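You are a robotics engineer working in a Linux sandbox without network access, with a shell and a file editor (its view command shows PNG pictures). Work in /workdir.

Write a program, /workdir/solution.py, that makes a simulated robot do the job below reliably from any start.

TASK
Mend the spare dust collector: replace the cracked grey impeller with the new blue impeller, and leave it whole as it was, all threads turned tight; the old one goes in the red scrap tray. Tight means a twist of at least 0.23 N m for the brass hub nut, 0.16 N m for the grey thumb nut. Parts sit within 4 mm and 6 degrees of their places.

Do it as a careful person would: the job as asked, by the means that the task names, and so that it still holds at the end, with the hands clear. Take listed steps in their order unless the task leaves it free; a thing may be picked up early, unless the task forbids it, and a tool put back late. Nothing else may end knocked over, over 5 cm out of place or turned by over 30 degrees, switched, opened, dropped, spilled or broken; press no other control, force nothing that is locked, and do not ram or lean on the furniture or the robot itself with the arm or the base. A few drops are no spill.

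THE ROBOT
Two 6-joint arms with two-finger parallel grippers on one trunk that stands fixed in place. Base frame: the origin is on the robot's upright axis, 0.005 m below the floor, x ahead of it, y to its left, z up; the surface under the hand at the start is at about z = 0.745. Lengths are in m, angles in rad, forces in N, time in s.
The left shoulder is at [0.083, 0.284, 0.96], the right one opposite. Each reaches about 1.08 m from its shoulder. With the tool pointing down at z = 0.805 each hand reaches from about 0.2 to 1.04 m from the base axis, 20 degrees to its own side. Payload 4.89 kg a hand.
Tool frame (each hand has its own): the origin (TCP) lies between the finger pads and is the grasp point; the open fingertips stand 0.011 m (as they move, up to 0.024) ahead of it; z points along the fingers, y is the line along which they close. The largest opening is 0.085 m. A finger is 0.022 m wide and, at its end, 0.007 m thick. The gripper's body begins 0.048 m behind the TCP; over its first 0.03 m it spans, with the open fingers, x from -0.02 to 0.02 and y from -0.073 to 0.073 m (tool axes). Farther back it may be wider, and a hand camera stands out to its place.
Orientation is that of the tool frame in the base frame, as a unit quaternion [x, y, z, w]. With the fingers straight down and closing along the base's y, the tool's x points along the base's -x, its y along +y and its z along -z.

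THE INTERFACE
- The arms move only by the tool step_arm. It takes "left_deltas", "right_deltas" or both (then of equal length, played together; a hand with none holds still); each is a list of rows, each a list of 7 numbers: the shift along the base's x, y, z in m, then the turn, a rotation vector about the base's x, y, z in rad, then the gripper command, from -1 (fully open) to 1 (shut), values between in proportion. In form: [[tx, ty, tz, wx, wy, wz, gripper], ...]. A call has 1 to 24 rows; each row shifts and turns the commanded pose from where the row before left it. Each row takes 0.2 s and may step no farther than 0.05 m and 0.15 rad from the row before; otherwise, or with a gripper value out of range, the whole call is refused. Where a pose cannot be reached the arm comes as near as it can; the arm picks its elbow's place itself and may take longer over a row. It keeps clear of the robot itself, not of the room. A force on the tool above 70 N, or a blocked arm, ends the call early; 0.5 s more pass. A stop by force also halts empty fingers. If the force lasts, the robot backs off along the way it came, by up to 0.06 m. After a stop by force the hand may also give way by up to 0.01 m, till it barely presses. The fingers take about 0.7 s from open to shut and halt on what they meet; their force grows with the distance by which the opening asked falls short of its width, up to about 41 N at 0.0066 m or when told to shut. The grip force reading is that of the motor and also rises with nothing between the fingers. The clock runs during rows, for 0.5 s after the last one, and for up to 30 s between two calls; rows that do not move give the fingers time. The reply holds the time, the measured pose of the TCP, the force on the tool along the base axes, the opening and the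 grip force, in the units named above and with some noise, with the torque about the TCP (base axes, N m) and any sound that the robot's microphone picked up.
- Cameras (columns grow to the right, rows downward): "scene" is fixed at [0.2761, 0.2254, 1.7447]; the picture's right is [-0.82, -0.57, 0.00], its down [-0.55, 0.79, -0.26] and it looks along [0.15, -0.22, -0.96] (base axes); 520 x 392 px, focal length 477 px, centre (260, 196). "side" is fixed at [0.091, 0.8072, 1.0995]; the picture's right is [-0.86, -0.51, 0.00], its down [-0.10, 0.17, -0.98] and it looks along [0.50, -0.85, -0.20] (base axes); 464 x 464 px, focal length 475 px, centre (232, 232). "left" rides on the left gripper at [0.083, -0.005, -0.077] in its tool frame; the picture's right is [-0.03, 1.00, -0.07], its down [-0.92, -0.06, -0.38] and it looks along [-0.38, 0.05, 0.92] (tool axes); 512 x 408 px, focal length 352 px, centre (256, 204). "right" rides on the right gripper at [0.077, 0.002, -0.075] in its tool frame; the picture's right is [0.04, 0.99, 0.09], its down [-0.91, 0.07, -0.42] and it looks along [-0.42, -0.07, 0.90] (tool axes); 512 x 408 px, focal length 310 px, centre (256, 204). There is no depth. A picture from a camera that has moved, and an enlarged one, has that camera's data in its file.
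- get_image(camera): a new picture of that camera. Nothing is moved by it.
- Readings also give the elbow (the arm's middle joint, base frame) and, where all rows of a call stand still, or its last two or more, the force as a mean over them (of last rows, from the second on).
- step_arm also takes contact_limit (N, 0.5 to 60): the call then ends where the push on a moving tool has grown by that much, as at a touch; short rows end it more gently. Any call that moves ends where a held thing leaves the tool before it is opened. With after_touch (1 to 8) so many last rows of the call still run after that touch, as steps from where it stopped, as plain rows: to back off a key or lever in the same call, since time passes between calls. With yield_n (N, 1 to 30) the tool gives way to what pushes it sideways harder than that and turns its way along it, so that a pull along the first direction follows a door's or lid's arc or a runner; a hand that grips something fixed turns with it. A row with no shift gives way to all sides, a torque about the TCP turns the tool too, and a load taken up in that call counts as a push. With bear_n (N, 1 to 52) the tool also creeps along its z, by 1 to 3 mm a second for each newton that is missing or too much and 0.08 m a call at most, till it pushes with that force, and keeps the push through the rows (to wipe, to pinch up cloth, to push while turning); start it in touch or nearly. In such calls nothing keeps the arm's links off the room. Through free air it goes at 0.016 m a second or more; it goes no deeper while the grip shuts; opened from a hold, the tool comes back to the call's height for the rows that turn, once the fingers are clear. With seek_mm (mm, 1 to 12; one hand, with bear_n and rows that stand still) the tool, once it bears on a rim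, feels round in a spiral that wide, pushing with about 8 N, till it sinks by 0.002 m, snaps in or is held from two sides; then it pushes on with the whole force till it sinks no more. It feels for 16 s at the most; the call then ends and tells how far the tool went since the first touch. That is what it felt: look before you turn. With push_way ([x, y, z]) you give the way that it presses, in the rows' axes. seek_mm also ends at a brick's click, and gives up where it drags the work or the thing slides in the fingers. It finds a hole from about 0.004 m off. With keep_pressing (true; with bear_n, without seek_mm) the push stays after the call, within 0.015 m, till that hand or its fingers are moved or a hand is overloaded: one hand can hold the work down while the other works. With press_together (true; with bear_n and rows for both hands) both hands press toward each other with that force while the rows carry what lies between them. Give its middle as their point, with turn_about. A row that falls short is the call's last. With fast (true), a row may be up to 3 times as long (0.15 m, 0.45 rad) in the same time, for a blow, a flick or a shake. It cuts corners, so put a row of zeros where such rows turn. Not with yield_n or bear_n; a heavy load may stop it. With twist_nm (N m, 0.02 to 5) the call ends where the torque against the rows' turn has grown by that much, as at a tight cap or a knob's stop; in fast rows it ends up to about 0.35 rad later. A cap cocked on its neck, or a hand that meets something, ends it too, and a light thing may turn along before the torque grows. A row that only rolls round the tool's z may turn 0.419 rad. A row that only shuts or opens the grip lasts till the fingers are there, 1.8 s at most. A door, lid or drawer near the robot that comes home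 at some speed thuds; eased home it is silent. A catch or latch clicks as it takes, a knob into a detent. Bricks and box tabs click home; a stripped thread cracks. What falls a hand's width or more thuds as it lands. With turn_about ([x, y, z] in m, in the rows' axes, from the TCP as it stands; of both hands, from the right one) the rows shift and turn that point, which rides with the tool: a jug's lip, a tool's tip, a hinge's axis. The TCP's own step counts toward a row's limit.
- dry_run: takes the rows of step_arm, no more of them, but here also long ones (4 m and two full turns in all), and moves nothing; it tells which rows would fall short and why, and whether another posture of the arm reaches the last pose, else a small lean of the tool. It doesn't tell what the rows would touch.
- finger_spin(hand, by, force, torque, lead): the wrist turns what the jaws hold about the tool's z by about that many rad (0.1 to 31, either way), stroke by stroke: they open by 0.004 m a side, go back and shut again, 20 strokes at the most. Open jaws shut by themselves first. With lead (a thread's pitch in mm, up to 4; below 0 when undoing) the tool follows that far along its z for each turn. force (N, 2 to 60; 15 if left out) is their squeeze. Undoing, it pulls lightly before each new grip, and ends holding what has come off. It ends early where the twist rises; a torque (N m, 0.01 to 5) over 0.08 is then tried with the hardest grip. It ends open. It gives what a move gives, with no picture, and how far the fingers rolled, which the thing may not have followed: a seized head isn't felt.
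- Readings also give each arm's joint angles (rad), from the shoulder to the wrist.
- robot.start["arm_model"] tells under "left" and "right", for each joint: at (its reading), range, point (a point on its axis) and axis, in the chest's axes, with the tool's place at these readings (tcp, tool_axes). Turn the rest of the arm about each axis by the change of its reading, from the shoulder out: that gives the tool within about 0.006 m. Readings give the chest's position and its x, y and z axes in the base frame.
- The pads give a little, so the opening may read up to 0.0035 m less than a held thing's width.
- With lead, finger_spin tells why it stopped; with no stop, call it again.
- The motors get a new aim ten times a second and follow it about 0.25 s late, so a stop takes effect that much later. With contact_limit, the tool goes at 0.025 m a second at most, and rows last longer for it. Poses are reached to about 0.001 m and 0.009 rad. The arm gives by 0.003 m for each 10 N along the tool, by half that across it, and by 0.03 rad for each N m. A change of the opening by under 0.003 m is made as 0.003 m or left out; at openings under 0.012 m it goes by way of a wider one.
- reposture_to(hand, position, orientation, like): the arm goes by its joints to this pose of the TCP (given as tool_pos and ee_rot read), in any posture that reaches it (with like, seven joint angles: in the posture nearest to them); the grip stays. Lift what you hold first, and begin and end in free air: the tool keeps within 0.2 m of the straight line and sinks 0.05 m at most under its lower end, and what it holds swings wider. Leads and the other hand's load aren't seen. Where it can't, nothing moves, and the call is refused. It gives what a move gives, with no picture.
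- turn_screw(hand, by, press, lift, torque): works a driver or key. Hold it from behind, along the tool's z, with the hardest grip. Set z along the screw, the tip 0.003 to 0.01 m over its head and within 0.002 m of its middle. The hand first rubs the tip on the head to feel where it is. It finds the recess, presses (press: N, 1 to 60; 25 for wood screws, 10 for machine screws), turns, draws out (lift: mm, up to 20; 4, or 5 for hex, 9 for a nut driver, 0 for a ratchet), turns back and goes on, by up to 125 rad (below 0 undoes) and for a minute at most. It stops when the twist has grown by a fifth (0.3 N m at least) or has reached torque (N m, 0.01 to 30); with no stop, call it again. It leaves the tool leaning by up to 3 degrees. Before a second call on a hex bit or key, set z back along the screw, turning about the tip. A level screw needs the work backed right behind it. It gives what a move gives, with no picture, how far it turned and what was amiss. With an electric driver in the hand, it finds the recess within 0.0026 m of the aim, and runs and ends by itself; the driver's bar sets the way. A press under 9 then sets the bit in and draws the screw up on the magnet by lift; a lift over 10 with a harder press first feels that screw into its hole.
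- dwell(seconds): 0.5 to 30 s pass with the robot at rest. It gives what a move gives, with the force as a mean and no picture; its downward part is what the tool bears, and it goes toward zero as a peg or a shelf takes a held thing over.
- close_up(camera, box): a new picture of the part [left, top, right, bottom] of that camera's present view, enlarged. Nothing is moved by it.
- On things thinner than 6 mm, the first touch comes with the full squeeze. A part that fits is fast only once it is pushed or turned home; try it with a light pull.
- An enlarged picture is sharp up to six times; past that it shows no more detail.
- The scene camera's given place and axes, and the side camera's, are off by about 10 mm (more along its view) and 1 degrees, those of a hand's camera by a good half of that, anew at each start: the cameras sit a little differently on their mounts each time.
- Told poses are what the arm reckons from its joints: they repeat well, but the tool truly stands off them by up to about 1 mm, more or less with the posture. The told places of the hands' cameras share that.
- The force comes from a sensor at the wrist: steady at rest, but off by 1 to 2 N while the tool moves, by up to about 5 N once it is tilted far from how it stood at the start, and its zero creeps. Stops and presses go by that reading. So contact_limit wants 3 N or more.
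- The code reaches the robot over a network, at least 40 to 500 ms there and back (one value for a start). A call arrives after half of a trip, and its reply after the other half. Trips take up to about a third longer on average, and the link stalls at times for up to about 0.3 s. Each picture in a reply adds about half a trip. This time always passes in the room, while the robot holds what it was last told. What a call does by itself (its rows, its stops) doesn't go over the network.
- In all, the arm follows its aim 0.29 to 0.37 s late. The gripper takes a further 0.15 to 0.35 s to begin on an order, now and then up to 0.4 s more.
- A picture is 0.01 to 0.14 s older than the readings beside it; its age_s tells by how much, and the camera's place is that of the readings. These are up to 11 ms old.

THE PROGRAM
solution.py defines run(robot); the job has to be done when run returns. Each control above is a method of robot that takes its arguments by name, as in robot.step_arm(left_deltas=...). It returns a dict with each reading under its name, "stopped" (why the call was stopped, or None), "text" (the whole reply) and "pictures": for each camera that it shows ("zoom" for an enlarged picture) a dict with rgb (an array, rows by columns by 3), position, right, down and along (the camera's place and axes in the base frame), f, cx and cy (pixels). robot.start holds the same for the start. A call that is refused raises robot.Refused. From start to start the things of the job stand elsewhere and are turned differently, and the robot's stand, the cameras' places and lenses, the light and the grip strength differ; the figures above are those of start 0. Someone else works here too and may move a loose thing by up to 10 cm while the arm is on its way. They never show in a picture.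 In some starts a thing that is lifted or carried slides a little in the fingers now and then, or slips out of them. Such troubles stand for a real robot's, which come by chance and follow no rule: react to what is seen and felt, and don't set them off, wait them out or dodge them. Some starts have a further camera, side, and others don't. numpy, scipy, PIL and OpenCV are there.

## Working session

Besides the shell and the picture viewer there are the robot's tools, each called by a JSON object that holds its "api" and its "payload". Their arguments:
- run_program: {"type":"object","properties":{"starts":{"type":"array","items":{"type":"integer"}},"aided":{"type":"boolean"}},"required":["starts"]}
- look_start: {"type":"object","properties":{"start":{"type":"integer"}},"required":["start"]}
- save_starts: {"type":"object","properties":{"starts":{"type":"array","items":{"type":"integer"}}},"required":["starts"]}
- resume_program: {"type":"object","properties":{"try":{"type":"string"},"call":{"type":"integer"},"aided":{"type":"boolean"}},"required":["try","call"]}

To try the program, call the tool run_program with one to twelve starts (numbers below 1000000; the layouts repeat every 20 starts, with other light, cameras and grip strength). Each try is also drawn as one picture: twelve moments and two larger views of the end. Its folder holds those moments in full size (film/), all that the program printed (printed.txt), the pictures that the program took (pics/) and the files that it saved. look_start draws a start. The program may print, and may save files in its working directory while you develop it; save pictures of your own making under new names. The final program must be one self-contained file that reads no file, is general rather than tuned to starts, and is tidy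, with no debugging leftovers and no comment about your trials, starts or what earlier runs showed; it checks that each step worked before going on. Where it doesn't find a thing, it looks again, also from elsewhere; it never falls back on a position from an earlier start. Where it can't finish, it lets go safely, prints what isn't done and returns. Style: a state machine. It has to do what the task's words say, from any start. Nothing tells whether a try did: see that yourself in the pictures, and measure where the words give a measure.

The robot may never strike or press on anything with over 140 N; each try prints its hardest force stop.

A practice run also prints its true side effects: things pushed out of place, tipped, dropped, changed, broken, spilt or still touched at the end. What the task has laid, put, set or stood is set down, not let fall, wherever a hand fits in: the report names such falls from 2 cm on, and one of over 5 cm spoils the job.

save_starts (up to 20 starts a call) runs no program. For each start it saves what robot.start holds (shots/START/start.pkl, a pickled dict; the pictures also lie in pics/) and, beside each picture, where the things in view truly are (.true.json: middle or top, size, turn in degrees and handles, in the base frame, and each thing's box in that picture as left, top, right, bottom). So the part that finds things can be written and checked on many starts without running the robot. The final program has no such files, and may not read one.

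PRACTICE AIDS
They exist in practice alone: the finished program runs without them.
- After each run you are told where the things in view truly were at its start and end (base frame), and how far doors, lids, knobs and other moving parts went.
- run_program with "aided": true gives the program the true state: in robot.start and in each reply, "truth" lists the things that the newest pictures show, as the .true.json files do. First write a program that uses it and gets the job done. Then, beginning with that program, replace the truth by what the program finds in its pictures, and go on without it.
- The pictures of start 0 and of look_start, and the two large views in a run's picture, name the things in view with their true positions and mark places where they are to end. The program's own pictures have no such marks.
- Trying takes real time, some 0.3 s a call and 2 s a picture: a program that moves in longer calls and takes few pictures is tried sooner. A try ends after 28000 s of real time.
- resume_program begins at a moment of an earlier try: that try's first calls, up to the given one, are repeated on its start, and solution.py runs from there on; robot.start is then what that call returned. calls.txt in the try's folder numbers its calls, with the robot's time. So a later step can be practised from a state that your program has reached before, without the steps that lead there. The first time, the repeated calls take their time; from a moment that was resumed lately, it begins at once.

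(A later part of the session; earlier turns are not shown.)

```bash
cd /workdir && cat src/1_geometry.py src/2_vision.py
```

```text
"""Replace the impeller of the spare dust collector.

The unit is taken apart from the top (thumb nuts, grille, filter, guard, hub nut,
impeller), the parts are laid on free table, the cracked impeller goes into the
tray, and the unit is built up again with the blue one.  Parts are located by
fitting their outlines to pictures; the hand camera is calibrated on the unit.
"""
import itertools
from collections import Counter, namedtuple

import cv2
import numpy as np
from scipy import fft, ndimage, optimize
from scipy.spatial.transform import Rotation

MM = 0.001
UP = np.array([0.0, 0.0, 1.0])
NOMINAL_TABLE_Z = 0.742
OVERVIEW = 0.38
TRAY_FLOOR = 0.004
THREAD_LENGTH = 0.0063
STROKE_RISE = 0.00092
PRESS = 0.005


class Setback(Exception):
    """An action did not work; the part is looked for and the step is tried again."""


class Hopeless(Exception):
    """The job cannot be finished."""


# --------------------------------------------------------------------------- geometry

def turn(vector):
    return Rotation.from_rotvec(vector).as_matrix()


def turn_vector(matrix):
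    return Rotation.from_matrix(matrix).as_rotvec()


def wrap(angle, period=2 * np.pi):
    return (angle + period / 2) % period - period / 2


def unit(vectors):
    return vectors / (np.linalg.norm(vectors, axis=-1, keepdims=True) + 1e-12)


class Pose:
    """A position p and a rotation matrix R."""

    def __init__(self, p=(0, 0, 0), R=None, yaw=0.0):
        self.p = np.array(p, float)
        self.R = turn(yaw * UP) if R is None else R

    def __matmul__(self, other):
        return Pose(self.apply(other.p), self.R @ other.R)

    def apply(self, points):
        return np.asarray(points) @ self.R.T + self.p

    def inverse(self):
        return Pose(-self.p @ self.R, self.R.T)

    def shifted(self, shift):
        return Pose(self.p + shift, self.R)

    def at_height(self, z):
        return Pose([*self.p[:2], z], self.R)

    def levelled(self):
        return Pose(self.p, yaw=self.yaw)

    @property
    def yaw(self):
        return np.arctan2(self.R[1, 0] - self.R[0, 1], self.R[0, 0] + self.R[1, 1])

    @property
    def tilt(self):
        return np.arccos(np.clip(self.R[2, 2], -1, 1))


def flat_distance(a, b):
    return float(np.hypot(a[0] - b[0], a[1] - b[1]))


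# --------------------------------------------------------------------------- part models

class Shape:
    """A part's form in mm at nominal size, with its origin amid its underside.

    ledges: (start, end, drop), a top edge with a wall that deep on its right side
    circles: (x, y, z, radius)
    cylinders: (x, y, bottom, top, radius), which both show and hide edges
    boxes: (low corner, high corner), which only hide edges
    paint: for each colour, points that show it
    folds: the order of its symmetry about z, 0 for a round part
    """

    def __init__(self, height=0, radius=0, folds=1, ledges=(), circles=(), cylinders=(),
                 boxes=(), paint=None):
        self.height, self.radius, self.folds = height, radius, folds
        self.ledges = [(np.array(a, float), np.array(b, float), drop) for a, b, drop in ledges]
        self.circles = list(circles) + [(x, y, z, r) for x, y, *ends, r in cylinders for z in ends]
        self.cylinders = cylinders
        self.boxes = np.array(boxes, float)
        self.paint = {name: np.array(points, float) for name, points in (paint or {}).items()}

    def outline(self, eye, pixel):
        """Points and tangents of the edges seen from eye, where a pixel is so many mm."""
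        spacing = float(np.clip(4 * pixel, 0.5, 5))
        lines, points, tangents = [], [], []
        for a, b, drop in self.ledges:
            outward = unit(np.array([b[1] - a[1], a[0] - b[0], 0]))
            wall = drop * (outward @ (eye - a)) / max(eye[2] - a[2] + drop, 1) / pixel
            if wall < 0.8:
                lines.append((a, b))
            elif wall > 3.5:
                lines += [(a, b), (a - drop * UP, b - drop * UP)]
            elif pixel > 1.2:
                lines.append((a - drop * UP / 2, b - drop * UP / 2))
        for x, y, bottom, top, r in self.cylinders:
            away = flat_distance(eye, (x, y))
            if away > 1.5 * r:
                for sign in (-1, 1):
                    angle = np.arctan2(eye[1] - y, eye[0] - x) + sign * np.arccos(r / away)
                    foot = np.array([x + r * np.cos(angle), y + r * np.sin(angle), 0])
                    lines.append((foot + bottom * UP, foot + top * UP))
        for a, b in lines:
            sight = unit(eye - a)
            seen_length = np.linalg.norm(b - a - sight * (sight @ (b - a)))
            count = max(1, round(seen_length / spacing))
            points.append(a + np.outer((np.arange(count) + 0.5) / count, b - a))
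            tangents.append(np.tile(unit(b - a), (count, 1)))
        for x, y, z, r in self.circles:
            spokes = ring(1, 0, max(12, round(2 * np.pi * r / spacing)))
            points.append(r * spokes + (x, y, z))
            tangents.append(spokes[:, [1, 0, 2]] * (-1, 1, 0))
        return np.vstack(points), np.vstack(tangents)

    def hides(self, points, eye, skin=0.25):
        """Tell for each point whether the line to eye passes through the part."""
        ray = eye - points
        ray[np.abs(ray) < 1e-6] = 1e-6
        hidden = np.zeros(len(points), bool)
        for low, high in self.boxes:
            a, b = (low + skin - points) / ray, (high - skin - points) / ray
            hidden |= (np.minimum(a, b).max(1).clip(0, None)
                       < np.maximum(a, b).min(1).clip(None, 1))
        for x, y, bottom, top, r in self.cylinders:
            offset = points[:, :2] - (x, y)
            speed = (ray[:, :2] ** 2).sum(1)
            middle = -(offset * ray[:, :2]).sum(1) / speed
            half = np.sqrt((middle ** 2 - ((offset ** 2).sum(1) - (r - skin) ** 2) / speed)
                           .clip(0, None))
            a = (bottom + skin - points[:, 2]) / ray[:, 2]
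            b = (top - skin - points[:, 2]) / ray[:, 2]
            hidden |= (np.maximum(np.minimum(a, b), middle - half).clip(0, None)
                       < np.minimum(np.maximum(a, b), middle + half).clip(None, 1))
        return hidden


def ring(radius, z, count):
    angles = np.arange(count) * 2 * np.pi / count
    return np.stack([radius * np.cos(angles), radius * np.sin(angles), np.full(count, z)], 1)


def grid(xs, ys, z):
    return [(x, y, z) for x in xs for y in ys]


def block(x0, x1, y0, y1, z, drop):
    """The four top edges of a block."""
    corners = [(x0, y0, z), (x1, y0, z), (x1, y1, z), (x0, y1, z)]
    return [(corners[i - 1], corners[i], drop) for i in range(4)]


def pit(x0, x1, y0, y1, z, drop):
    """The four top edges of an opening."""
    return [(b, a, drop) for a, b, _ in block(x0, x1, y0, y1, z, drop)]


def bar(x0, x1, half_length, z, drop):
    """The two long top edges of a bar that runs along y."""
    return block(x0, x1, -half_length, half_length, z, drop)[::2]


def frame(outer, inner_x, inner_y, bottom, top):
    """The four solid sides of a square frame."""
    return [((-outer, -outer, bottom), (-inner_x, outer, top)),
            ((inner_x, -outer, bottom), (outer, outer, top)),
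            ((-outer, -outer, bottom), (outer, -inner_y, top)),
            ((-outer, inner_y, bottom), (outer, outer, top))]


def nut_shape(height, colour):
    return Shape(height, 11.3, 0, cylinders=[(0, 0, 0, height, 11.0)],
                 circles=[(0, 0, 0, 2.75), (0, 0, height, 2.75)],
                 paint={colour: np.vstack([ring(7, 0, 10), ring(7, height, 10),
                                           ring(11, height / 2, 8)])})


def impeller_shape(colour):
    corners = [(17.5, -8.5), (46, -17.3), (54.1, -2.4), (52.4, 4.8), (48.2, 17.1), (17.5, 8.3)]
    blade = np.array([(x, y, 7.9 + 0.23 * y) for x, y in corners])
    blades = [blade @ turn(k * 2 * np.pi / 5 * UP).T for k in range(5)]
    return Shape(20.8, 55, 5, cylinders=[(0, 0, 8, 20.8, 15.9)], circles=[(0, 0, 20.8, 2.85)],
                 ledges=[(a, b, 0) for edge in blades for a, b in zip(edge, edge[1:])],
                 paint={colour: np.vstack([ring(13, 20.8, 8), ring(38, 8, 5), ring(47, 8, 5)])})


HALF = 84.5
STUD_X, STUD_TOP, SHAFT_TOP = 73.2, 104.0, 52.0
PAD_Y = -50.3

CASE = Shape(
    STUD_TOP, 120, 2,
    ledges=(block(-HALF, HALF, -HALF, HALF, 65, 0) + pit(-65.5, 65.5, -69.8, 69.8, 65, 0)),
    boxes=frame(HALF, 65.5, 69.8, 0, 65),
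    paint={"light": grid((-75, 75), (-70, -40, 40, 70), 65) + grid((-40, 0, 40), (-77, 77), 65)})
STUDS = Shape(STUD_TOP, 76, 2,
              cylinders=[(x, 0, 65.5, STUD_TOP - 1, 2.5) for x in (-STUD_X, STUD_X)])
GUARD = Shape(
    8.4, 120, 2,
    ledges=(block(-HALF, HALF, -HALF, HALF, 8.4, 8.4) + pit(-62.3, 62.3, -60.2, 60.2, 8.4, 8.4)
            + bar(-4.6, 4.6, 58, 8.4, 8.4)),
    circles=[(x, 0, 8.4, 3.2) for x in (-STUD_X, STUD_X)],
    boxes=(frame(HALF, 62.3, 60.2, 0, 8.4) + [((-4.6, -61, 0), (4.6, 61, 8.4))]
           + [((x - 1.9, -61, 3), (x + 1.9, 61, 8.9)) for x in (-51, -38.6, -26, 26, 38.6, 51)]),
    paint={"dark": grid((-76, 76), (-70, -40, 40, 70), 8.4) + grid((-40, 0, 40), (-76, 76), 8.4)
           + grid((0,), (-45, -15, 15, 45), 8.4)})
FILTER = Shape(
    17, 88, 2,
    ledges=(block(-62, 62, -62, 62, 17, 14) + pit(-58.3, 58.3, -58.3, 58.3, 17, 0)
            + bar(-4.6, 4.6, 56, 17, 14) + bar(-22.7, 22.7, 56, 17, 0)),
    boxes=frame(62, 22.7, 58.3, 0, 17) + [((-62, -62, 0), (62, 62, 3))],
    paint={"green": grid((-60.2, 0, 60.2), (-45, -15, 15, 45), 17)
           + grid((-40, -12, 12, 40), (-60.2, 60.2), 17)})
GRILLE = Shape(
    20, 120, 1,
    ledges=(block(-HALF, HALF, -HALF, HALF, 20, 20)
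            + [((-58, -30, 20), (-58, 66, 20), 0), ((58, 66, 20), (58, -30, 20), 0)]
            + [ledge for y in (63.75, 33.75, 3.75, -18.75)
               for ledge in pit(-40, 40, y, y + 3.1, 20, 3)[1::2]]),
    circles=[(x, 0, 20, 3.2) for x in (-STUD_X, STUD_X)],
    boxes=[((-HALF, -HALF, 0), (HALF, HALF, 20)), ((-52, PAD_Y - 16, 19), (52, PAD_Y + 16, 39))],
    paint={"pink": grid((-40, -20, 0, 20, 40), (PAD_Y - 6, PAD_Y + 6), 39)})
THUMB_NUT = nut_shape(12.2, "grey")
HUB_NUT = nut_shape(11.3, "brass")
OLD_IMPELLER = impeller_shape("grey")
NEW_IMPELLER = impeller_shape("blue")
TRAY = Shape(
    30, 110, 4,
    ledges=(bar(-79, 79, 68, 30, 0) + block(-68, 68, -79, 79, 30, 0)[1::2]),
    boxes=frame(79, 75, 75, 0, 30) + [((-79, -79, 0), (79, 79, 4))],
    paint={"red": grid((-62, 62), (-62, -30, 30, 62), 15)})


def fingertip_reach(gap):
    """How far the fingertips stand ahead of the TCP at this opening."""
    return float(np.interp(gap, (0.022, 0.03, 0.045, 0.06, 0.085),
                           (0.024, 0.0234, 0.0216, 0.0187, 0.0107)))


def finger_shape(gap):
    """The two fingers as solids in the tool frame."""
    inner, tip = gap / 2 / MM - 0.8, fingertip_reach(gap) / MM + 1
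    links = [(12.5, 9, tip - 42, tip), (9, 16, tip - 50, tip - 3), (16, 50, tip - 85, tip - 37)]
    return Shape(boxes=[((-x, y, z0), (x, y + thick, z1))
                        for x, thick, z0, z1 in links for y in (inner, -inner - thick)])


class Thing:
    """A shape of a certain size, and where it is believed to be."""

    def __init__(self, name, shape, pose=None, scale=1.03):
        self.name, self.shape, self.pose, self.scale = name, shape, pose, scale

    @property
    def mm(self):
        return self.scale * MM

    @property
    def height(self):
        return self.shape.height * self.mm

    @property
    def radius(self):
        return self.shape.radius * self.mm

    def hides(self, points, eye, skin=0.25):
        local = self.pose.inverse()
        return self.shape.hides(local.apply(points) / self.mm, local.apply(eye) / self.mm, skin)

    @property
    def top(self):
        highest = max([self.shape.height, *(high[2] for _, high in self.shape.boxes)])
        return self.pose.p[2] + highest * self.mm

    def covers(self, points, margin=0.0):
        """Tell for each point whether it lies within margin of the thing, seen from above."""
        local = np.abs(self.pose.levelled().inverse().apply(points)[..., :2])
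        if len(self.shape.boxes):
            return local.max(-1) < self.radius / np.sqrt(2) + margin
        return np.linalg.norm(local, axis=-1) < self.radius + margin

    def nearest_twin(self, pose, yaw):
        """Of the poses in which the thing looks the same, the one turned most like yaw."""
        folds = self.shape.folds
        rest = wrap(pose.yaw - yaw, 2 * np.pi / folds) if folds else 0.0
        return pose @ Pose(yaw=yaw + rest - pose.yaw)


class Part(Thing):
    """A part that comes out of the unit.  Lengths are in mm at nominal size.

    seat: x and z of its place in the case
    guide: the height at which the stud, shaft or rib that guides it ends
    grip: y and z of the fingertips on it, and the hand's yaw against it
    width, slack: its width there, and how much wider the fingers open
    torque: for a nut, the twist that counts as tight
    """

    def __init__(self, name, shape, seat, guide, grip, width, slack, torque=0.0):
        super().__init__(name, shape)
        self.seat_at, self.guide, self.grip_at = seat, guide, grip
        self.width, self.slack, self.torque = width, slack, torque
        self.round = not len(shape.boxes)
        self.spot, self.tight = None, False

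    @property
    def seat(self):
        return Pose(self.mm * np.array([self.seat_at[0], 0, self.seat_at[1]]))

    @property
    def guided(self):
        """How far above its seat the part meets its guide."""
        return (self.guide - self.seat_at[1]) * self.mm

    @property
    def grip(self):
        y, z, yaw = self.grip_at
        return Pose([0, y * self.mm, z * self.mm + fingertip_reach(self.width * self.mm)], yaw=yaw)

    @property
    def opening(self):
        return self.width * self.mm + self.slack * MM

    @property
    def turns(self):
        """Turns of the hand about its own axis that give an equal grip."""
        count = (self.shape.folds or 12) if self.round else 2
        return [Pose(yaw=2 * np.pi * k / count) for k in range(count)]

    def fills(self, gap):
        return -4.5 * MM < gap - self.width * self.mm < 2.5 * MM


# --------------------------------------------------------------------------- vision

def chroma(rgb):
    """Logarithms of red and of blue against green."""
    logs = np.log(np.asarray(rgb, np.float32) + 4)
    return logs[..., 0] - logs[..., 1], logs[..., 2] - logs[..., 1]


def has_colour(rgb, name):
    red, blue = chroma(rgb)
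    grey = (np.abs(red) < 0.2) & (np.abs(blue + 0.04) < 0.21) & (red - blue < 0.3)
    return {
        "grey": grey,
        "dark": grey & (rgb[..., 1] < 135),
        "light": grey & (rgb[..., 1] > 120),
        "pink": (red + blue > 0.1) & (blue > -0.12) & (red > 0.07) & (red < 0.65),
        "green": (red < -0.1) & (red + blue < -0.2) & (blue > -0.45),
        "blue": blue - red > 0.4,
        "brass": blue < -0.85,
        "red": (red > 0.58) & (blue > -0.7),
    }[name]


class View:
    """A picture with its camera; mount corrects the told place and axes, in camera axes."""

    def __init__(self, picture, mount):
        self.rgb = np.ascontiguousarray(picture["rgb"])
        self.smooth = cv2.GaussianBlur(self.rgb, (0, 0), 0.8)
        self.tone = cv2.GaussianBlur(np.sqrt(self.rgb.astype(np.float32) + 10), (0, 0), 0.7)
        self.size = np.array(self.rgb.shape[1::-1])
        self.f, self.centre = picture["f"], np.array([picture["cx"], picture["cy"]])
        axes = np.array([picture["right"], picture["down"], picture["along"]])
        self.told = Pose(picture["position"], axes.T)
        self.blockers = []
        self.remount(mount)

    def remount(self, mount):
        self.mount = mount
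        self.camera = self.told @ Pose(mount[:3], turn(mount[3:]))
        self.eye = self.camera.p

    def project(self, points):
        local = (np.asarray(points) - self.eye) @ self.camera.R
        return self.centre + self.f * local[..., :2] / local[..., 2:].clip(1e-3, None)

    def pixel_size(self, points):
        return ((np.asarray(points) - self.eye) @ self.camera.R[:, 2]).clip(0.03, None) / self.f

    def on_plane(self, pixels, z):
        offsets = (np.atleast_2d(pixels) - self.centre) / self.f
        rays = np.column_stack([offsets, np.ones(len(offsets))]) @ self.camera.R.T
        return self.eye + rays * (z - self.eye[2]) / rays[:, 2:].clip(None, -0.05)

    def contains(self, points, border=4):
        pixels = self.project(points)
        return ((pixels > border) & (pixels < self.size - 1 - border)).all(-1)

    def shows(self, points, things=(), skin=0.25):
        visible = self.contains(points)
        for thing in [*self.blockers, *things]:
            visible &= ~thing.hides(points, self.eye, skin)
        return visible

    def sample(self, points, image=None):
        pixels = self.project(points).astype(np.float32)
        values = cv2.remap(self.smooth if image is None else image,
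                           pixels.reshape(len(pixels), -1, 2), None, cv2.INTER_LINEAR,
                           borderMode=cv2.BORDER_REPLICATE)
        return values.reshape(*pixels.shape[:-1], 3)


def plane_grid(low, high, cell, z):
    xs, ys = np.meshgrid(np.arange(low[0], high[0], cell), np.arange(low[1], high[1], cell),
                         indexing="ij")
    return np.stack([xs, ys, np.full_like(xs, z)], -1)


class EdgeMatch:
    """For each visible outline point, the picture edges found within reach across it."""

    def __init__(self, view, thing, others, reach):
        pixel = float(view.pixel_size(thing.pose.apply(thing.height * UP)))
        local, tangents = thing.shape.outline(thing.pose.inverse().apply(view.eye) / thing.mm,
                                              pixel / thing.mm)
        points = thing.pose.apply(local * thing.mm)
        exposed = ~thing.hides(points, view.eye)
        keep = exposed & view.shows(points, others, skin=-0.5)
        self.view, self.local, self.share = view, local[keep], keep.sum() / max(exposed.sum(), 1)
        self.count = len(self.local)
        if not self.count:
            return
        points, tangents = points[keep], tangents[keep] @ thing.pose.R.T
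        self.pixels, self.pixel_size = view.project(points), view.pixel_size(points)
        along = unit(view.project(points + 1e-4 * tangents) - self.pixels)
        self.across = along[:, ::-1] * (-1, 1)
        self.noise = np.hypot(0.3 * self.pixel_size, 0.12 * MM)
        self.window = max(reach, 2.5 * pixel)
        self.find_edges(along, self.window / pixel, max(1.0, 0.2 * MM / pixel))

    def find_edges(self, along, width, grain):
        steps = np.arange(-np.ceil(2 * width / grain) - 2, np.ceil(2 * width / grain) + 3) * grain / 2
        line = self.pixels[:, None] + steps[None, :, None] * self.across[:, None]
        profile = np.mean([cv2.remap(self.view.tone,
                                     (line + k * grain * along[:, None]).astype(np.float32),
                                     None, cv2.INTER_LINEAR, borderMode=cv2.BORDER_REPLICATE)
                           for k in (-2, -1, 0, 1, 2)], 0)
        slope = np.linalg.norm(profile[:, 2:] - profile[:, :-2], axis=2)
        before, here, after = slope[:, :-2], slope[:, 1:-1], slope[:, 2:]
        strength = here * ((here > before) & (here >= after) & (here > 0.22))
        place = steps[2:-2] + grain / 4 * (before - after) / (before - 2 * here + after).clip(None, -1e-6)
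        best = np.argsort(-strength, 1)[:, :4]
        strength = np.take_along_axis(strength, best, 1)
        self.offsets = np.take_along_axis(place, best, 1) * (strength > 0)
        self.trust = strength / (strength + 0.2 + 0.15 * strength[:, :1])

    def travel(self, thing):
        """How far the outline points have moved across their edges, in pixels."""
        pixels = self.view.project(thing.pose.apply(self.local * thing.mm))
        return ((pixels - self.pixels) * self.across).sum(1)

    def supported(self):
        near = np.abs(self.offsets) * self.pixel_size[:, None] < 3 * self.noise[:, None]
        return (near & (self.trust > 0.4)).any(1)


class Sighting(namedtuple("Sighting", "pose scale mount support paint share")):
    """A fitted pose; the parts of its outline and paint that the pictures bear out and show."""

    @property
    def score(self):
        return self.support * min(1.0, self.paint + 0.25) * min(1.0, self.share / 0.25)

    @property
    def good(self):
        return self.score > 0.55


def freedom(shift=(0, 0, 0), tip=(0, 0, 0), scale=0.0, mount=(0, 0)):
    """How far each unknown of a fit is expected to lie from its first value."""
    return np.array([*shift, *tip, scale, *[mount[0]] * 3, *[mount[1]] * 3], float)


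LYING = freedom((0.01, 0.01, 0), (0, 0, 0.1))
LEVEL = freedom((0.01, 0.01, 0.01), (0, 0, 0.1))
ANY_POSE = freedom((0.02, 0.02, 0.02), (0.3, 0.3, 0.3))


def fit(thing, views, start, spread=LYING, others=(), reach=3 * MM):
    """Move the thing's outline from start onto the edges in the views.

    The shifts and turns in spread are along the axes of start.
    """
    spread = spread.copy()
    spread[5] *= thing.shape.folds > 0
    basis = np.diag(spread)[spread > 0]
    first_mount = views[0].mount

    def place(unknowns):
        change = unknowns @ basis
        if spread[7:].any():
            for view in views:
                view.remount(first_mount + change[7:])
        return Thing(thing.name, thing.shape, start @ Pose(change[:3], turn(change[3:6])),
                     thing.scale * (1 + change[6]))

    def match(unknowns, window):
        trial = place(unknowns)
        found = [EdgeMatch(view, trial, others, window) for view in views]
        return [m for m in found if m.count]

    def travel(unknowns):
        trial = place(unknowns)
        return np.concatenate([m.travel(trial) * m.pixel_size for m in matches])

    x = np.zeros(len(basis))
    for window in np.geomspace(reach, MM, 2 + int(2 * np.log2(reach / MM))):
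        matches = match(x, window)
        if not matches:
            break
        slopes = np.stack([travel(x + 1e-3 * e) / 1e-3 for e in np.eye(len(x))], 1)
        offsets = np.vstack([m.offsets * m.pixel_size[:, None] for m in matches])
        trust = np.vstack([m.trust for m in matches])
        noise = np.concatenate([m.noise for m in matches])
        step = np.zeros(len(x))
        for softness in np.geomspace(window / 2, window / 5, 6):
            sigma = np.maximum(softness, 1.5 * noise)
            pull = trust * np.exp(-0.5 * ((offsets - (slopes @ step)[:, None]) / sigma[:, None]) ** 2)
            pull /= (pull.sum(1, keepdims=True) + 0.15) * (2 * sigma[:, None]) ** 2
            step = np.linalg.solve(slopes.T @ (slopes * pull.sum(1)[:, None]) + np.eye(len(x)),
                                   slopes.T @ (pull * offsets).sum(1) - x)
        x += step
    matches, final = match(x, MM), place(x)
    sighting = Sighting(
        final.pose, final.scale, views[0].mount,
        np.concatenate([m.supported() for m in matches]).mean() if matches else 0.0,
        paint_share(final, views, others), max([m.share for m in matches], default=0.0))
    for view in views:
        view.remount(first_mount)
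    return sighting


def paint_share(thing, views, others):
    hits = []
    for colour, local in thing.shape.paint.items():
        points = thing.pose.apply(local * thing.mm)
        for view in views:
            hits += list(has_colour(view.sample(points), colour)[view.shows(points, [thing, *others])])
    return float(np.mean(hits)) if hits else float(not thing.shape.paint)


def candidates(thing, view, z, around=None, within=0.6, count=4):
    """Level poses at height z where edges and colours in the view resemble the thing."""
    top = z + thing.height
    middle = view.on_plane(view.size / 2, top)[0] if around is None else np.array([*around[:2], top])
    corners = view.on_plane([(0, 0), (view.size[0], 0), (0, view.size[1]), view.size], top)
    extent = within + thing.radius
    low = np.maximum(corners.min(0) - thing.radius / 2, middle - extent)[:2]
    high = np.minimum(corners.max(0) + thing.radius / 2, middle + extent)[:2]
    if (high - low).min() < thing.radius:
        return []
    pixel = float(view.pixel_size(middle))
    cell = max(float(np.clip(thing.radius / 40, 0.8 * MM, 2.5 * MM)), 0.7 * pixel)
    plane = plane_grid(low, high, cell, top)
    valid = view.shows(plane.reshape(-1, 3)).reshape(plane.shape[:2])
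    tone = view.sample(plane, cv2.GaussianBlur(view.tone, (0, 0), max(0.3, 0.35 * cell / pixel)))
    slope = ((np.gradient(tone, axis=0) + 1j * np.gradient(tone, axis=1)) ** 2).sum(2)
    edges = ndimage.gaussian_filter(slope / (np.abs(slope) + 0.3) * valid, 0.6)
    size = [fft.next_fast_len(n + int(thing.radius / cell) + 2) for n in valid.shape]
    rgb = view.sample(plane)
    layers = {name: fft.fft2((has_colour(rgb, name) * valid).astype(np.float32), size)
              for name in thing.shape.paint}
    edge_layer = fft.fft2(edges.astype(np.complex64), size)

    def stamp(pose, local, weights):
        points = pose.apply(local * thing.mm)
        seen_at = view.eye + (points - view.eye) * ((top - view.eye[2]) / (points - view.eye)[:, 2:])
        cells = np.round((middle - seen_at)[:, :2] / cell).astype(int) % size
        image = np.zeros(size, np.complex64)
        np.add.at(image, (cells[:, 0], cells[:, 1]), weights / len(local))
        return fft.fft2(image)

    folds = thing.shape.folds
    yaws = np.arange(0, 2 * np.pi / folds, 2.2 * cell / thing.radius) if folds else [0.0]
    best, best_yaw = np.full(valid.shape, -1.0), np.zeros(valid.shape)
    local, tangents = thing.shape.outline(1e5 * UP, cell / thing.mm / 3)
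    upper = local[:, 2] > 0
    for yaw in yaws:
        pose = Pose([*middle[:2], z], yaw=yaw)
        way = tangents[upper] @ pose.R.T
        response = edge_layer * stamp(pose, local[upper], -(way[:, 0] - 1j * way[:, 1]) ** 2)
        for name, points in thing.shape.paint.items():
            response += layers[name] * stamp(pose, points, 0.3)
        score = fft.ifft2(response).real[:valid.shape[0], :valid.shape[1]]
        best_yaw[score > best] = yaw
        best = np.maximum(best, score)
    peaks = np.argwhere(best == ndimage.maximum_filter(best, 7))
    peaks = peaks[np.argsort(-best[tuple(peaks.T)])[:count]]
    return [Pose([*plane[i, j, :2], z], yaw=best_yaw[i, j]) for i, j in peaks]


def best_fit(thing, views, starts, spread=LYING, others=(), reach=3 * MM):
    """The best of the fits from several starts, or None where none is good."""
    sightings = [fit(thing, views, start, spread, others, reach) for start in starts]
    return max((s for s in sightings if s.good), key=lambda s: s.score, default=None)


def rough_fit(thing, view):
    """Find the thing near its believed place with a camera that is not calibrated yet."""
    starts = [start for rise in np.arange(-0.032, 0.033, 0.008)
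              for start in candidates(thing, view, thing.pose.p[2] + rise, thing.pose.p, 0.12, 1)]
    return best_fit(thing, [view], starts, ANY_POSE, reach=5 * MM)


def calibrate(thing, views, sightings, z_spread):
    """The camera's mount and the thing's pose and scale that agree with all sightings."""
    marks = ring(thing.shape.radius, thing.shape.height, 4) * MM
    seen = [view.project(s.pose.apply(marks * s.scale)) for view, s in zip(views, sightings)]

    def misfit(x):
        points = Pose(x[6:9], yaw=x[9]).apply(marks * x[10])
        errors = [x[:3] / 0.02, x[3:6] / 0.03, [0.3 * (x[8] - thing.pose.p[2]) / z_spread]]
        for view, pixels in zip(views, seen):
            view.remount(x[:6])
            errors.append((view.project(points) - pixels).ravel())
        return np.concatenate(errors)

    told_mount, first = views[0].mount, sightings[0]
    x = optimize.least_squares(misfit, [*told_mount, *first.pose.p, first.pose.yaw, first.scale],
                               loss="cauchy", x_scale=0.01).x
    misfit(x)
    result = fit(Thing(thing.name, thing.shape, scale=x[10]), views, Pose(x[6:9], yaw=x[9]),
                 freedom((3 * MM, 3 * MM, z_spread / 3), (0, 0, 0.02), 0.02, (3 * MM, 0.005)),
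                 reach=2 * MM)
    for view in views:
        view.remount(told_mount)
    return result


def find_tray(view, z):
    """Pose and scale of the most tray-like red patch in a view, or None."""
    cell = 3 * MM
    plane = plane_grid((0.1, -0.8), (1.3, 0.8), cell, z + 0.025)
    red = has_colour(view.sample(plane), "red") & view.contains(plane)
    labels, count = ndimage.label(ndimage.binary_opening(red, iterations=2))
    found = []
    for label in range(1, count + 1):
        points = plane[labels == label][:, :2].astype(np.float32)
        middle, sides, angle = cv2.minAreaRect(points)
        if min(sides) > 0.12 and max(sides) < 0.21:
            scale = min(sides) / (2 * TRAY.boxes.max() * MM)
            found.append((len(points), Pose([*middle, z], yaw=np.radians(angle)), scale))
    return max(found, key=lambda entry: entry[0])[1:] if found else None
```

```bash
cd /workdir && cat src/3_arm.py src/4_table.py
```

```text
# --------------------------------------------------------------------------- arm

DOWN = np.diag([-1.0, 1.0, -1.0])
WIDE_OPEN, SHUT = 0.085, 0.0
ROWS_PER_CALL = 24
WRIST_RANGE = 2.9
TOUCH = 3.0

HAND_OUTLINE = MM * np.array(
    grid((-12, 12), (-25, 0, 25), -24) + grid((-20, 20), (-65, -40, 40, 65), 20)
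    + grid((-110, -80, -50), (-40, 0, 40), 50) + list(ring(60, 110, 10)))


class Arm:
    """One arm with its gripper and camera.

    Its poses have their origin at the TCP and z up along the hand; the fingers close
    along y and the camera sits toward -x.
    """

    def __init__(self, robot, side):
        self.robot, self.side = robot, side
        self.sign = 1 if side == "left" else -1
        self.shoulder = np.array([0.06, 0.42 * self.sign])
        self.reply = robot.start
        self.aim, self.opening = self.pose, WIDE_OPEN
        self.mount, self.calibrated = np.zeros(6), False

    def read(self, name):
        return np.array(self.reply[f"{self.side}_{name}"])

    @property
    def pose(self):
        axes = Rotation.from_quat(self.read("ee_rot")).as_matrix()
        return Pose(self.read("tool_pos"), axes @ DOWN)

    @property
    def gap(self):
        return float(self.read("finger_gap"))

    def reaches(self, point, margin=0.0):
        return 0.24 + margin < flat_distance(point, self.shoulder) < 0.905 - margin

    def within_reach(self, point):
        way = point[:2] - self.shoulder
        return np.array([*self.shoulder + unit(way) * np.clip(np.hypot(*way), 0.28, 0.86), point[2]])

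    def heading(self, point):
        x, y = point[:2] - self.shoulder
        return np.arctan2(y, x) + self.sign * np.arcsin(min(1, 0.135 / np.hypot(x, y)))

    def wrist(self, pose):
        return wrap(pose.yaw - self.heading(pose.p))

    def with_wrist(self, point, angle):
        return Pose(point, yaw=self.heading(point) + angle)

    def outline(self, pose):
        """Points on the underside of the hand and of the wrist's housing."""
        housing = MM * (np.vstack([ring(60, 180, 8), 180 * UP]) + (-100, -127 * self.sign, 0))
        return np.vstack([pose.apply(HAND_OUTLINE), self.with_wrist(pose.p, 0).apply(housing)])

    def path(self, start, goal, stride=0.045, swing=0.14):
        """Poses from start to goal, turning the way that the wrist's range allows."""
        spin = self.wrist(goal) + self.heading(goal.p) - self.wrist(start) - self.heading(start.p)
        tip = turn_vector(goal.R @ (turn(spin * UP) @ start.R).T)
        count = int(np.ceil(max(1, np.linalg.norm(goal.p - start.p) / stride,
                                (abs(spin) + np.linalg.norm(tip)) / swing)))
        return [Pose(start.p + t * (goal.p - start.p), turn(t * tip) @ turn(t * spin * UP) @ start.R)
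                for t in np.linspace(0, 1, count + 1)]

    def row(self, shift=(0, 0, 0), rotation=(0, 0, 0)):
        return [float(value) for value in (*shift, *rotation, 1 - 2 * self.opening / WIDE_OPEN)]

    def play(self, rows, **limits):
        """Send the rows; tell whether something stopped them."""
        for first in range(0, len(rows), ROWS_PER_CALL):
            batch = rows[first:first + ROWS_PER_CALL]
            self.reply = self.robot.step_arm(**{f"{self.side}_deltas": batch}, **limits)
            if self.reply["stopped"]:
                self.aim = self.pose
                return True
            for row in batch:
                self.aim = Pose(self.aim.p + row[:3], turn(row[3:6]) @ self.aim.R)
        return False

    def glide(self, goal, stride, pause=0, **limits):
        poses = self.path(self.aim, goal, stride)
        rows = [self.row(b.p - a.p, turn_vector(b.R @ a.R.T)) for a, b in zip(poses, poses[1:])]
        return self.play(rows + pause * [self.row()], **limits)

    def move(self, goal, stride=0.045, pause=0):
        if self.glide(goal, stride, pause):
            raise Setback(f"the {self.side} arm was stopped: {self.reply['stopped']}")

    def feel(self, goal, force=TOUCH, stride=0.004):
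        """Go slowly toward goal; tell whether the hand met something."""
        return self.glide(goal, stride, contact_limit=force)

    def settle(self, goal, tolerance=0.3 * MM, lever=0.0):
        """Go to goal and correct until points within lever of the TCP are in place."""
        self.move(goal)
        for _ in range(5):
            shift, tip = self.pose.p - goal.p, turn_vector(self.pose.R @ goal.R.T)
            if np.hypot(*shift[:2]) + lever * abs(tip[2]) / 2 < tolerance and abs(shift[2]) < 0.8 * MM:
                return
            self.aim = Pose(goal.p + 0.7 * shift, turn(0.7 * tip) @ goal.R)
            self.move(goal)

    def grip(self, opening):
        if opening != self.opening:
            self.opening = opening
            self.play([self.row()])

    def roll(self, angle, rise=0.0, swing=0.41, pause=0, **limits):
        """Turn about the hand's own axis; tell whether something stopped it."""
        count = max(1, int(np.ceil(abs(angle) / swing)))
        row = self.row(rise / count * UP, angle / count * self.aim.R[:, 2])
        return self.play(count * [row] + pause * [self.row()], **limits)

    def roll_to(self, wrist):
        angle = wrist - self.wrist(self.aim)
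        if abs(angle) > 0.3 and self.roll(angle):
            raise Setback(f"the {self.side} wrist was stopped: {self.reply['stopped']}")

    def twist(self, samples):
        """The mean torque with which the hand turns its load clockwise."""
        torques = [self.read("ft_torque")[2]]
        for _ in range(samples - 1):
            self.reply = self.robot.dwell(seconds=0.5)
            torques.append(self.read("ft_torque")[2])
        return float(np.mean(torques))

    def look(self):
        view = View(self.robot.get_image(camera=self.side)["pictures"][self.side], self.mount)
        view.blockers = [Thing("fingers", finger_shape(self.gap), self.pose @ Pose(R=DOWN), 1.0)]
        return view

    def zoom(self, view, point, radius):
        """An enlarged picture of what lies within radius of a point of the present view."""
        half = max(radius / float(view.pixel_size(point)), 45)
        middle = np.clip(view.project(point), half, view.size - half)
        box = [int(value) for value in (*(middle - half).clip(0), *np.minimum(middle + half, view.size))]
        picture = self.robot.close_up(camera=self.side, box=box)["pictures"]["zoom"]
        enlarged = View(picture, self.mount)
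        enlarged.blockers = view.blockers
        return enlarged


# --------------------------------------------------------------------------- table

class Table:
    """Where the table is bare, and how high other things on it may stand."""

    LOW, HIGH, CELL = np.array([-0.1, -0.9]), np.array([1.3, 1.1]), 0.01
    TALLEST = 0.3

    def __init__(self, z):
        self.z = z
        self.cells = plane_grid(self.LOW, self.HIGH, self.CELL, z)
        self.bare = np.zeros(self.cells.shape[:2], bool)
        self.clutter = np.full(self.bare.shape, self.TALLEST)

    def distances(self, point):
        return np.linalg.norm(self.cells[..., :2] - point[:2], axis=-1)

    def index(self, points):
        cells = np.round((np.asarray(points)[..., :2] - self.LOW) / self.CELL).astype(int)
        return tuple(np.moveaxis(cells.clip(0, np.array(self.bare.shape) - 1), -1, 0))

    def wood_in(self, view, middle):
        """The pixels that have the colour which prevails on the table around middle."""
        near = self.cells[(self.distances(middle) < 0.35) & view.contains(self.cells)]
        if len(near) < 300:
            return np.zeros(view.rgb.shape[:2], bool)
        rgb = view.sample(near)
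        red, blue = chroma(rgb)
        tints = red + 1j * blue
        trials = tints[(red - blue > 0.2) & ~has_colour(rgb, "red")][::10]
        alike = np.abs(tints - np.append(trials, 1)[:, None]) < 0.07
        usual = alike[alike.sum(1).argmax()]
        tint, brightness = tints[usual].mean(), np.median(rgb[usual, 1])
        picture = cv2.GaussianBlur(view.rgb, (0, 0), 1.2)
        red, blue = chroma(picture)
        change = (red + 1j * blue - tint) * abs(tint) / tint
        wood = ((np.abs(change.imag) < 0.04 + 0.06 * abs(tint))
                & (change.real > -0.38 * abs(tint)) & (change.real < 0.7 * abs(tint))
                & (picture[..., 1] > 0.45 * brightness))
        return ndimage.binary_erosion(cv2.medianBlur(wood.astype(np.uint8), 5), iterations=2)

    def chart(self, views, things):
        """Clear the space along every line of sight that ends on bare table."""
        middle = things[0].pose.p
        for view in views:
            wood = self.wood_in(view, middle)
            for height in np.arange(0, self.TALLEST, 0.02):
                points = self.cells + height * UP
                pixels = view.project(points).round().clip(0, view.size - 1).astype(int)
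                clear = view.contains(points) & wood[pixels[..., 1], pixels[..., 0]]
                self.clutter[clear] = np.minimum(self.clutter[clear], height)
        for thing in things:
            self.clutter[thing.covers(self.cells, 0.02)] = 0
        patches, _ = ndimage.label(ndimage.binary_opening(self.clutter == 0))
        self.bare = patches == patches[self.index(middle)]
        corners = cv2.convexHull(np.argwhere(self.bare)[:, ::-1].astype(np.int32))
        top = cv2.fillConvexPoly(np.zeros(self.bare.shape, np.uint8), corners, 1)
        top = ndimage.binary_erosion(top, iterations=3)
        self.clutter[(top.cumsum(0) == 0) & top.any(0)] = 0

    def relief(self, things, spared=()):
        """The height to stay above at each cell; clutter next to spared points is left out."""
        heights = self.z + self.clutter
        for point in spared:
            heights[self.distances(point) < 0.16] = self.z
        for thing in things:
            heights = np.maximum(heights, thing.top * thing.covers(self.cells, self.CELL / 2))
        return ndimage.maximum_filter(heights, 3)

    def depth(self, points, relief):
        """How deep each point lies in the relief."""
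        return relief[self.index(points)] - points[..., 2]

    def free_spots(self, part, yaw, things, near):
        """Places where the part can lie on bare table apart from the things, nearest first."""
        free = self.bare.copy()
        for thing in things:
            free &= ~thing.covers(self.cells, 0.015)
        patch = plane_grid((-0.17, -0.17), (0.175, 0.175), self.CELL, 0)
        footprint = Thing(part.name, part.shape, Pose(yaw=yaw), part.scale).covers(
            patch, 0.035 if part.round else 0.02)
        free = ndimage.binary_erosion(free, footprint)
        order = np.argsort(self.distances(near)[free])
        return [Pose(point, yaw=yaw) for point in self.cells[free][order]]
```

```bash
cd /workdir && cat src/5_job.py
```

```text
# --------------------------------------------------------------------------- workbench

class Workbench:
    """What is known of the things on the table, and the moves that find and handle them."""

    def __init__(self, robot):
        self.robot = robot
        self.arms = [Arm(robot, "left"), Arm(robot, "right")]
        self.table = Table(NOMINAL_TABLE_Z)
        self.case, self.tray = Thing("case", CASE), Thing("scrap tray", TRAY)
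        self.thumb_nuts = [
            Part(f"{which} thumb nut", THUMB_NUT, (x, 94.3), STUD_TOP, (0, 2.2, 0), 22.2, 11, 0.16)
            for which, x in (("first", -STUD_X), ("second", STUD_X))]
        self.grille = Part("grille", GRILLE, (0, 74.2), STUD_TOP, (PAD_Y, 22, 0), 29, 20)
        self.filter = Part("filter", FILTER, (0, 74), 78, (0, 8, np.pi / 2), 9.3, 4.7)
        self.guard = Part("fan guard", GUARD, (0, 65.6), STUD_TOP, (0, 1.2, np.pi / 2), 9.3, 9)
        self.hub_nut = Part("hub nut", HUB_NUT, (0, 43.3), SHAFT_TOP, (0, 2.2, np.pi / 4), 22, 11, 0.23)
        self.old_impeller, self.new_impeller = [
            Part(name, shape, (0, 23), SHAFT_TOP, (0, 11.5, np.pi / 4), 31.7, 11)
            for name, shape in (("cracked impeller", OLD_IMPELLER), ("blue impeller", NEW_IMPELLER))]
        self.covers = [*self.thumb_nuts, self.grille, self.filter, self.guard, self.hub_nut]
        self.parts = [*self.covers, self.old_impeller, self.new_impeller]
        self.load, self.in_hand = None, None

    # ---- where things are

    def others(self, *excepted):
        return [thing for thing in (self.case, self.tray, *self.parts)
                if thing.pose is not None and thing not in excepted]

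    def seat(self, part):
        return self.case.pose @ part.seat

    def is_seated(self, part):
        if part.pose is None or part is self.load:
            return False
        error = self.seat(part).inverse() @ part.nearest_twin(part.pose, self.case.pose.yaw)
        return (np.hypot(*error.p[:2]) < 3 * MM and abs(error.p[2]) < 2 * MM and error.tilt < 0.04
                and (part.round or abs(error.yaw) < 0.06))

    def is_on_thread(self, part):
        error = part.pose.p - self.seat(part).p
        return part.torque and np.hypot(*error[:2]) < 4 * MM and -3 * MM < error[2] < part.guided

    def resting_heights(self, thing):
        """The heights at which the thing can lie, each with what bears it (None: the table)."""
        heights = [(self.table.z, None)]
        if thing in self.parts:
            heights.append((self.seat(thing).p[2], self.case))
            if thing.torque:
                heights.append((self.seat(thing).p[2] + THREAD_LENGTH, self.case))
            if thing.round and self.tray.pose is not None:
                heights.append((self.table.z + TRAY_FLOOR, self.tray))
        return heights

    def bearer_at(self, point):
        return next((thing for thing in (self.case, self.tray)
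                     if thing.pose is not None and thing.covers(point)), None)

    # ---- moving

    def outline(self, hand):
        points = self.arm.outline(hand)
        if self.load:
            rim = np.vstack([ring(self.load.radius * share, 0, 16) for share in (0.5, 1)])
            points = np.vstack([points, (hand @ self.in_hand).apply(rim)])
        return points

    def clear_height(self, start, goal):
        """The lowest height at which hand and load pass over everything between two poses."""
        relief = self.table.relief(self.others(self.load), spared=(start.p, goal.p))
        poses = self.arm.path(start.at_height(0), goal.at_height(0), 0.015, 0.2)
        return self.table.depth(np.vstack([self.outline(pose) for pose in poses]), relief).max() + 0.015

    def travel(self, goal, pause=0):
        """Go up, across and down to goal."""
        arm = self.arm
        if flat_distance(arm.aim.p, goal.p) > 0.012 or abs(wrap(arm.aim.yaw - goal.yaw)) > 0.2:
            z = max(self.clear_height(arm.aim, goal), min(arm.aim.p[2], goal.p[2]))
            if z > arm.aim.p[2] + MM:
                arm.move(arm.aim.at_height(z))
            if not self.load:
                arm.roll_to(arm.wrist(goal))
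            if z > goal.p[2] + MM:
                arm.move(goal.at_height(z))
        arm.move(goal, pause=pause)

    def rest(self, arm):
        z = self.table.z + OVERVIEW
        arm.move(arm.aim.at_height(z))
        arm.move(Pose([0.32, 0.68 * arm.sign, z]))

    def clash(self, hand, relief):
        return float(self.table.depth(self.arm.outline(hand), relief).clip(0, None).sum())

    def usual_yaw(self, part):
        """The hand's yaw for a part in the unit, with the camera on the robot's side."""
        return wrap(self.case.pose.yaw + part.grip.yaw, np.pi / 2 if part.round else np.pi)

    def roomiest(self, part, hands):
        """Of several poses of the hand at one place, the one that keeps clear best."""
        in_unit = self.case.covers(hands[0].p)
        relief = self.table.relief(self.others(part))
        return min(hands, key=lambda hand: (
            abs(self.arm.wrist(hand)) > WRIST_RANGE,
            (0 if in_unit else 50 * self.clash(hand, relief)) + abs(wrap(hand.yaw - self.usual_yaw(part)))))

    def grasp(self, part):
        """The hand's pose for gripping the part where it is."""
        return self.roomiest(part, [part.pose @ part.grip @ turned for turned in part.turns])

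    def delivery(self, place):
        """The hand's pose that puts its load at place."""
        turns = self.load.turns if self.load.round else [Pose()]
        return self.roomiest(self.load, [place @ turned @ self.in_hand.inverse() for turned in turns])

    def choose_spot(self, part, near, arms):
        """A free place on the table for the part, close to near and in reach of the arms."""
        things = self.others(part) + [Thing(other.name, other.shape, other.spot, other.scale)
                                      for other in self.parts if other.spot and other is not part]
        relief = self.table.relief(things)
        start = Pose(self.case.pose.p, yaw=self.usual_yaw(part))
        offers = []
        for spot in self.table.free_spots(part, self.case.pose.yaw, things, near)[::2]:
            hand = Pose((spot @ part.grip).p, start.R)
            if not all(arm.reaches(hand.p, 0.02) for arm in arms):
                continue
            cost = flat_distance(spot.p, near) + 10 * self.clash(hand, relief)
            offers.append((cost, spot, hand))
        if not offers:
            raise Hopeless(f"there is no room on the table for the {part.name}")
        offers = sorted(offers, key=lambda offer: offer[0])[:200:5]
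        return min(offers, key=lambda offer: offer[0] + 2 * self.clear_height(start, offer[2]))[1]

    # ---- looking

    def scene_view(self):
        return View(self.robot.get_image(camera="scene")["pictures"]["scene"], np.zeros(6))

    def look_from(self, hand):
        self.travel(Pose(self.arm.within_reach(hand.p), yaw=hand.yaw), pause=1)
        if self.load:
            self.load.pose = self.arm.pose @ self.in_hand
        return self.arm.look()

    def overviews(self, around):
        """Views from high above a point and from places about it."""
        for offset in ((0, 0), (-0.22, 0), (-0.18, 0.3), (-0.18, -0.3), (0.05, 0.3), (0.05, -0.3)):
            yield self.look_from(Pose([*around[:2] + offset, self.table.z + OVERVIEW]))

    def recognise(self, thing, view, anywhere=True):
        """Update the thing's pose from the view; tell whether it shows there."""
        others = self.others(thing)
        found = []
        for z, bearer in self.resting_heights(thing):
            if thing.pose is not None and (thing not in self.parts
                                           or self.bearer_at(thing.pose.p) is bearer):
                found.append(fit(thing, [view], thing.pose.levelled().at_height(z), LYING, others))
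        if anywhere and not any(sighting.score > 0.8 for sighting in found):
            for z, bearer in self.resting_heights(thing):
                found += [fit(thing, [view], start, LYING, others)
                          for start in candidates(thing, view, z)
                          if thing not in self.parts or self.bearer_at(start.p) is bearer]
        twins = [other for other in others if other.shape is thing.shape]
        found = [sighting for sighting in found
                 if sighting.good and not any(twin.covers(sighting.pose.p) for twin in twins)]
        if found:
            pose = max(found, key=lambda sighting: sighting.score).pose
            thing.pose = thing.nearest_twin(pose, (thing.pose or pose).yaw)
        return bool(found)

    def search(self, thing):
        """Look for the thing from high up, and last with the scene camera."""
        for view in self.overviews((thing.pose or self.case.pose).p):
            if self.recognise(thing, view):
                return
        self.rest(self.arm)
        if not self.recognise(thing, self.scene_view()):
            raise Setback(f"the {thing.name} is nowhere to be seen")

    def locate(self, part):
        """Find the part and measure its pose from close above it."""
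        for _ in range(4):
            if part.pose is not None:
                believed = part.pose
                view = self.look_from(self.grasp(part).shifted((0.075 if part.torque else 0.12) * UP))
                if self.case.covers(believed.p):
                    self.locate_unit(view)
                if self.recognise(part, view):
                    if flat_distance(part.pose.p, believed.p) < 0.02:
                        return
                    continue
            self.search(part)
        raise Setback(f"the {part.name} cannot be made out")

    def locate_unit(self, view):
        """Update the case, and all that sits in it, from its topmost plate in the view."""
        plate = next(filter(self.is_seated, (self.grille, self.guard)), self.case)
        inside = [thing for thing in self.others(self.tray, self.load) if self.case.covers(thing.pose.p)]
        sighting = best_fit(plate, [view], [plate.pose], LYING, self.others(plate), 5 * MM)
        if sighting:
            motion = sighting.pose @ plate.pose.inverse()
            for thing in inside:
                thing.pose = motion @ thing.pose
        return bool(sighting)

    def locate_load(self):
        """Measure how the load sits in the fingers; give the view in which it was seen."""
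        part, view = self.load, self.arm.look()
        part.pose = self.arm.pose @ self.in_hand
        close = self.arm.zoom(view, part.pose.apply(part.height / 2 * UP), 0.022) if part.torque else view
        free = fit(part, [close], part.pose, ANY_POSE, reach=4 * MM)
        level = fit(part, [close], part.pose, LYING)
        sighting = free if free.score > level.score + 0.08 else level
        if not sighting.good:
            raise Setback(f"the {part.name} has shifted in the fingers")
        part.pose = sighting.pose
        self.in_hand = self.arm.pose.inverse() @ part.pose
        return view

    def sight_all_round(self, thing):
        """Views of a thing from six sides, and where each of them shows it."""
        views, sightings = [], []
        size = 0.5 + thing.radius / 0.25
        for wrist, aside, height in ((0, 0, 0.27), (0, 0.08, 0.23), (0, -0.08, 0.23),
                                     (-1.7, 0, 0.16), (1.7, 0, 0.16), (0, 0, 0.13)):
            above = self.arm.with_wrist(thing.pose.p + (thing.height + height * size) * UP, wrist)
            view = self.look_from(above @ Pose([0, aside * size, 0]))
            sighting = rough_fit(thing, view)
            if sighting:
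                sighting = sighting._replace(pose=thing.nearest_twin(sighting.pose, thing.pose.yaw))
                thing.pose = sighting.pose.levelled().at_height(thing.pose.p[2])
                views.append(view)
                sightings.append(sighting)
        if len(views) < 5:
            raise Setback(f"the hand camera does not make out the {thing.name}")
        return views, sightings

    def adopt_calibration(self, thing, result):
        if result.support < 0.75:
            raise Setback(f"the views of the {thing.name} do not agree")
        thing.pose, self.arm.mount, self.arm.calibrated = result.pose, result.mount, True

    # ---- handling

    def reach_for(self, part):
        """Bring the open fingers around the part, with a last look on the way down."""
        arm = self.arm
        arm.grip(part.opening)
        believed = part.pose
        view = self.look_from(self.grasp(part).shifted(0.05 * UP))
        if not self.recognise(part, view, anywhere=False) or flat_distance(believed.p, part.pose.p) > 0.003:
            raise Setback(f"the {part.name} is no longer where it was")
        hand = self.grasp(part)
        entry = part.top - (hand.p[2] - 0.024) + 4 * MM
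        arm.settle(hand @ Pose(entry * UP), 0.6 * MM)
        if arm.feel(hand) and arm.pose.p[2] > hand.p[2] + 2.5 * MM:
            raise Setback(f"the fingers met something above the {part.name}")
        if part.round:
            arm.settle(hand.at_height(max(hand.p[2], arm.aim.p[2])), 0.45 * MM)

    def close_on(self, part):
        self.arm.grip(SHUT)
        if not part.fills(self.arm.gap):
            raise Setback(f"the fingers did not close on the {part.name}")

    def take(self, part):
        self.load, self.in_hand = part, self.arm.pose.inverse() @ part.pose

    def let_go(self):
        self.load.pose = self.arm.pose @ self.in_hand
        self.arm.grip(self.load.opening)
        self.load = None

    def load_height(self):
        return (self.arm.pose @ self.in_hand).p[2]
```

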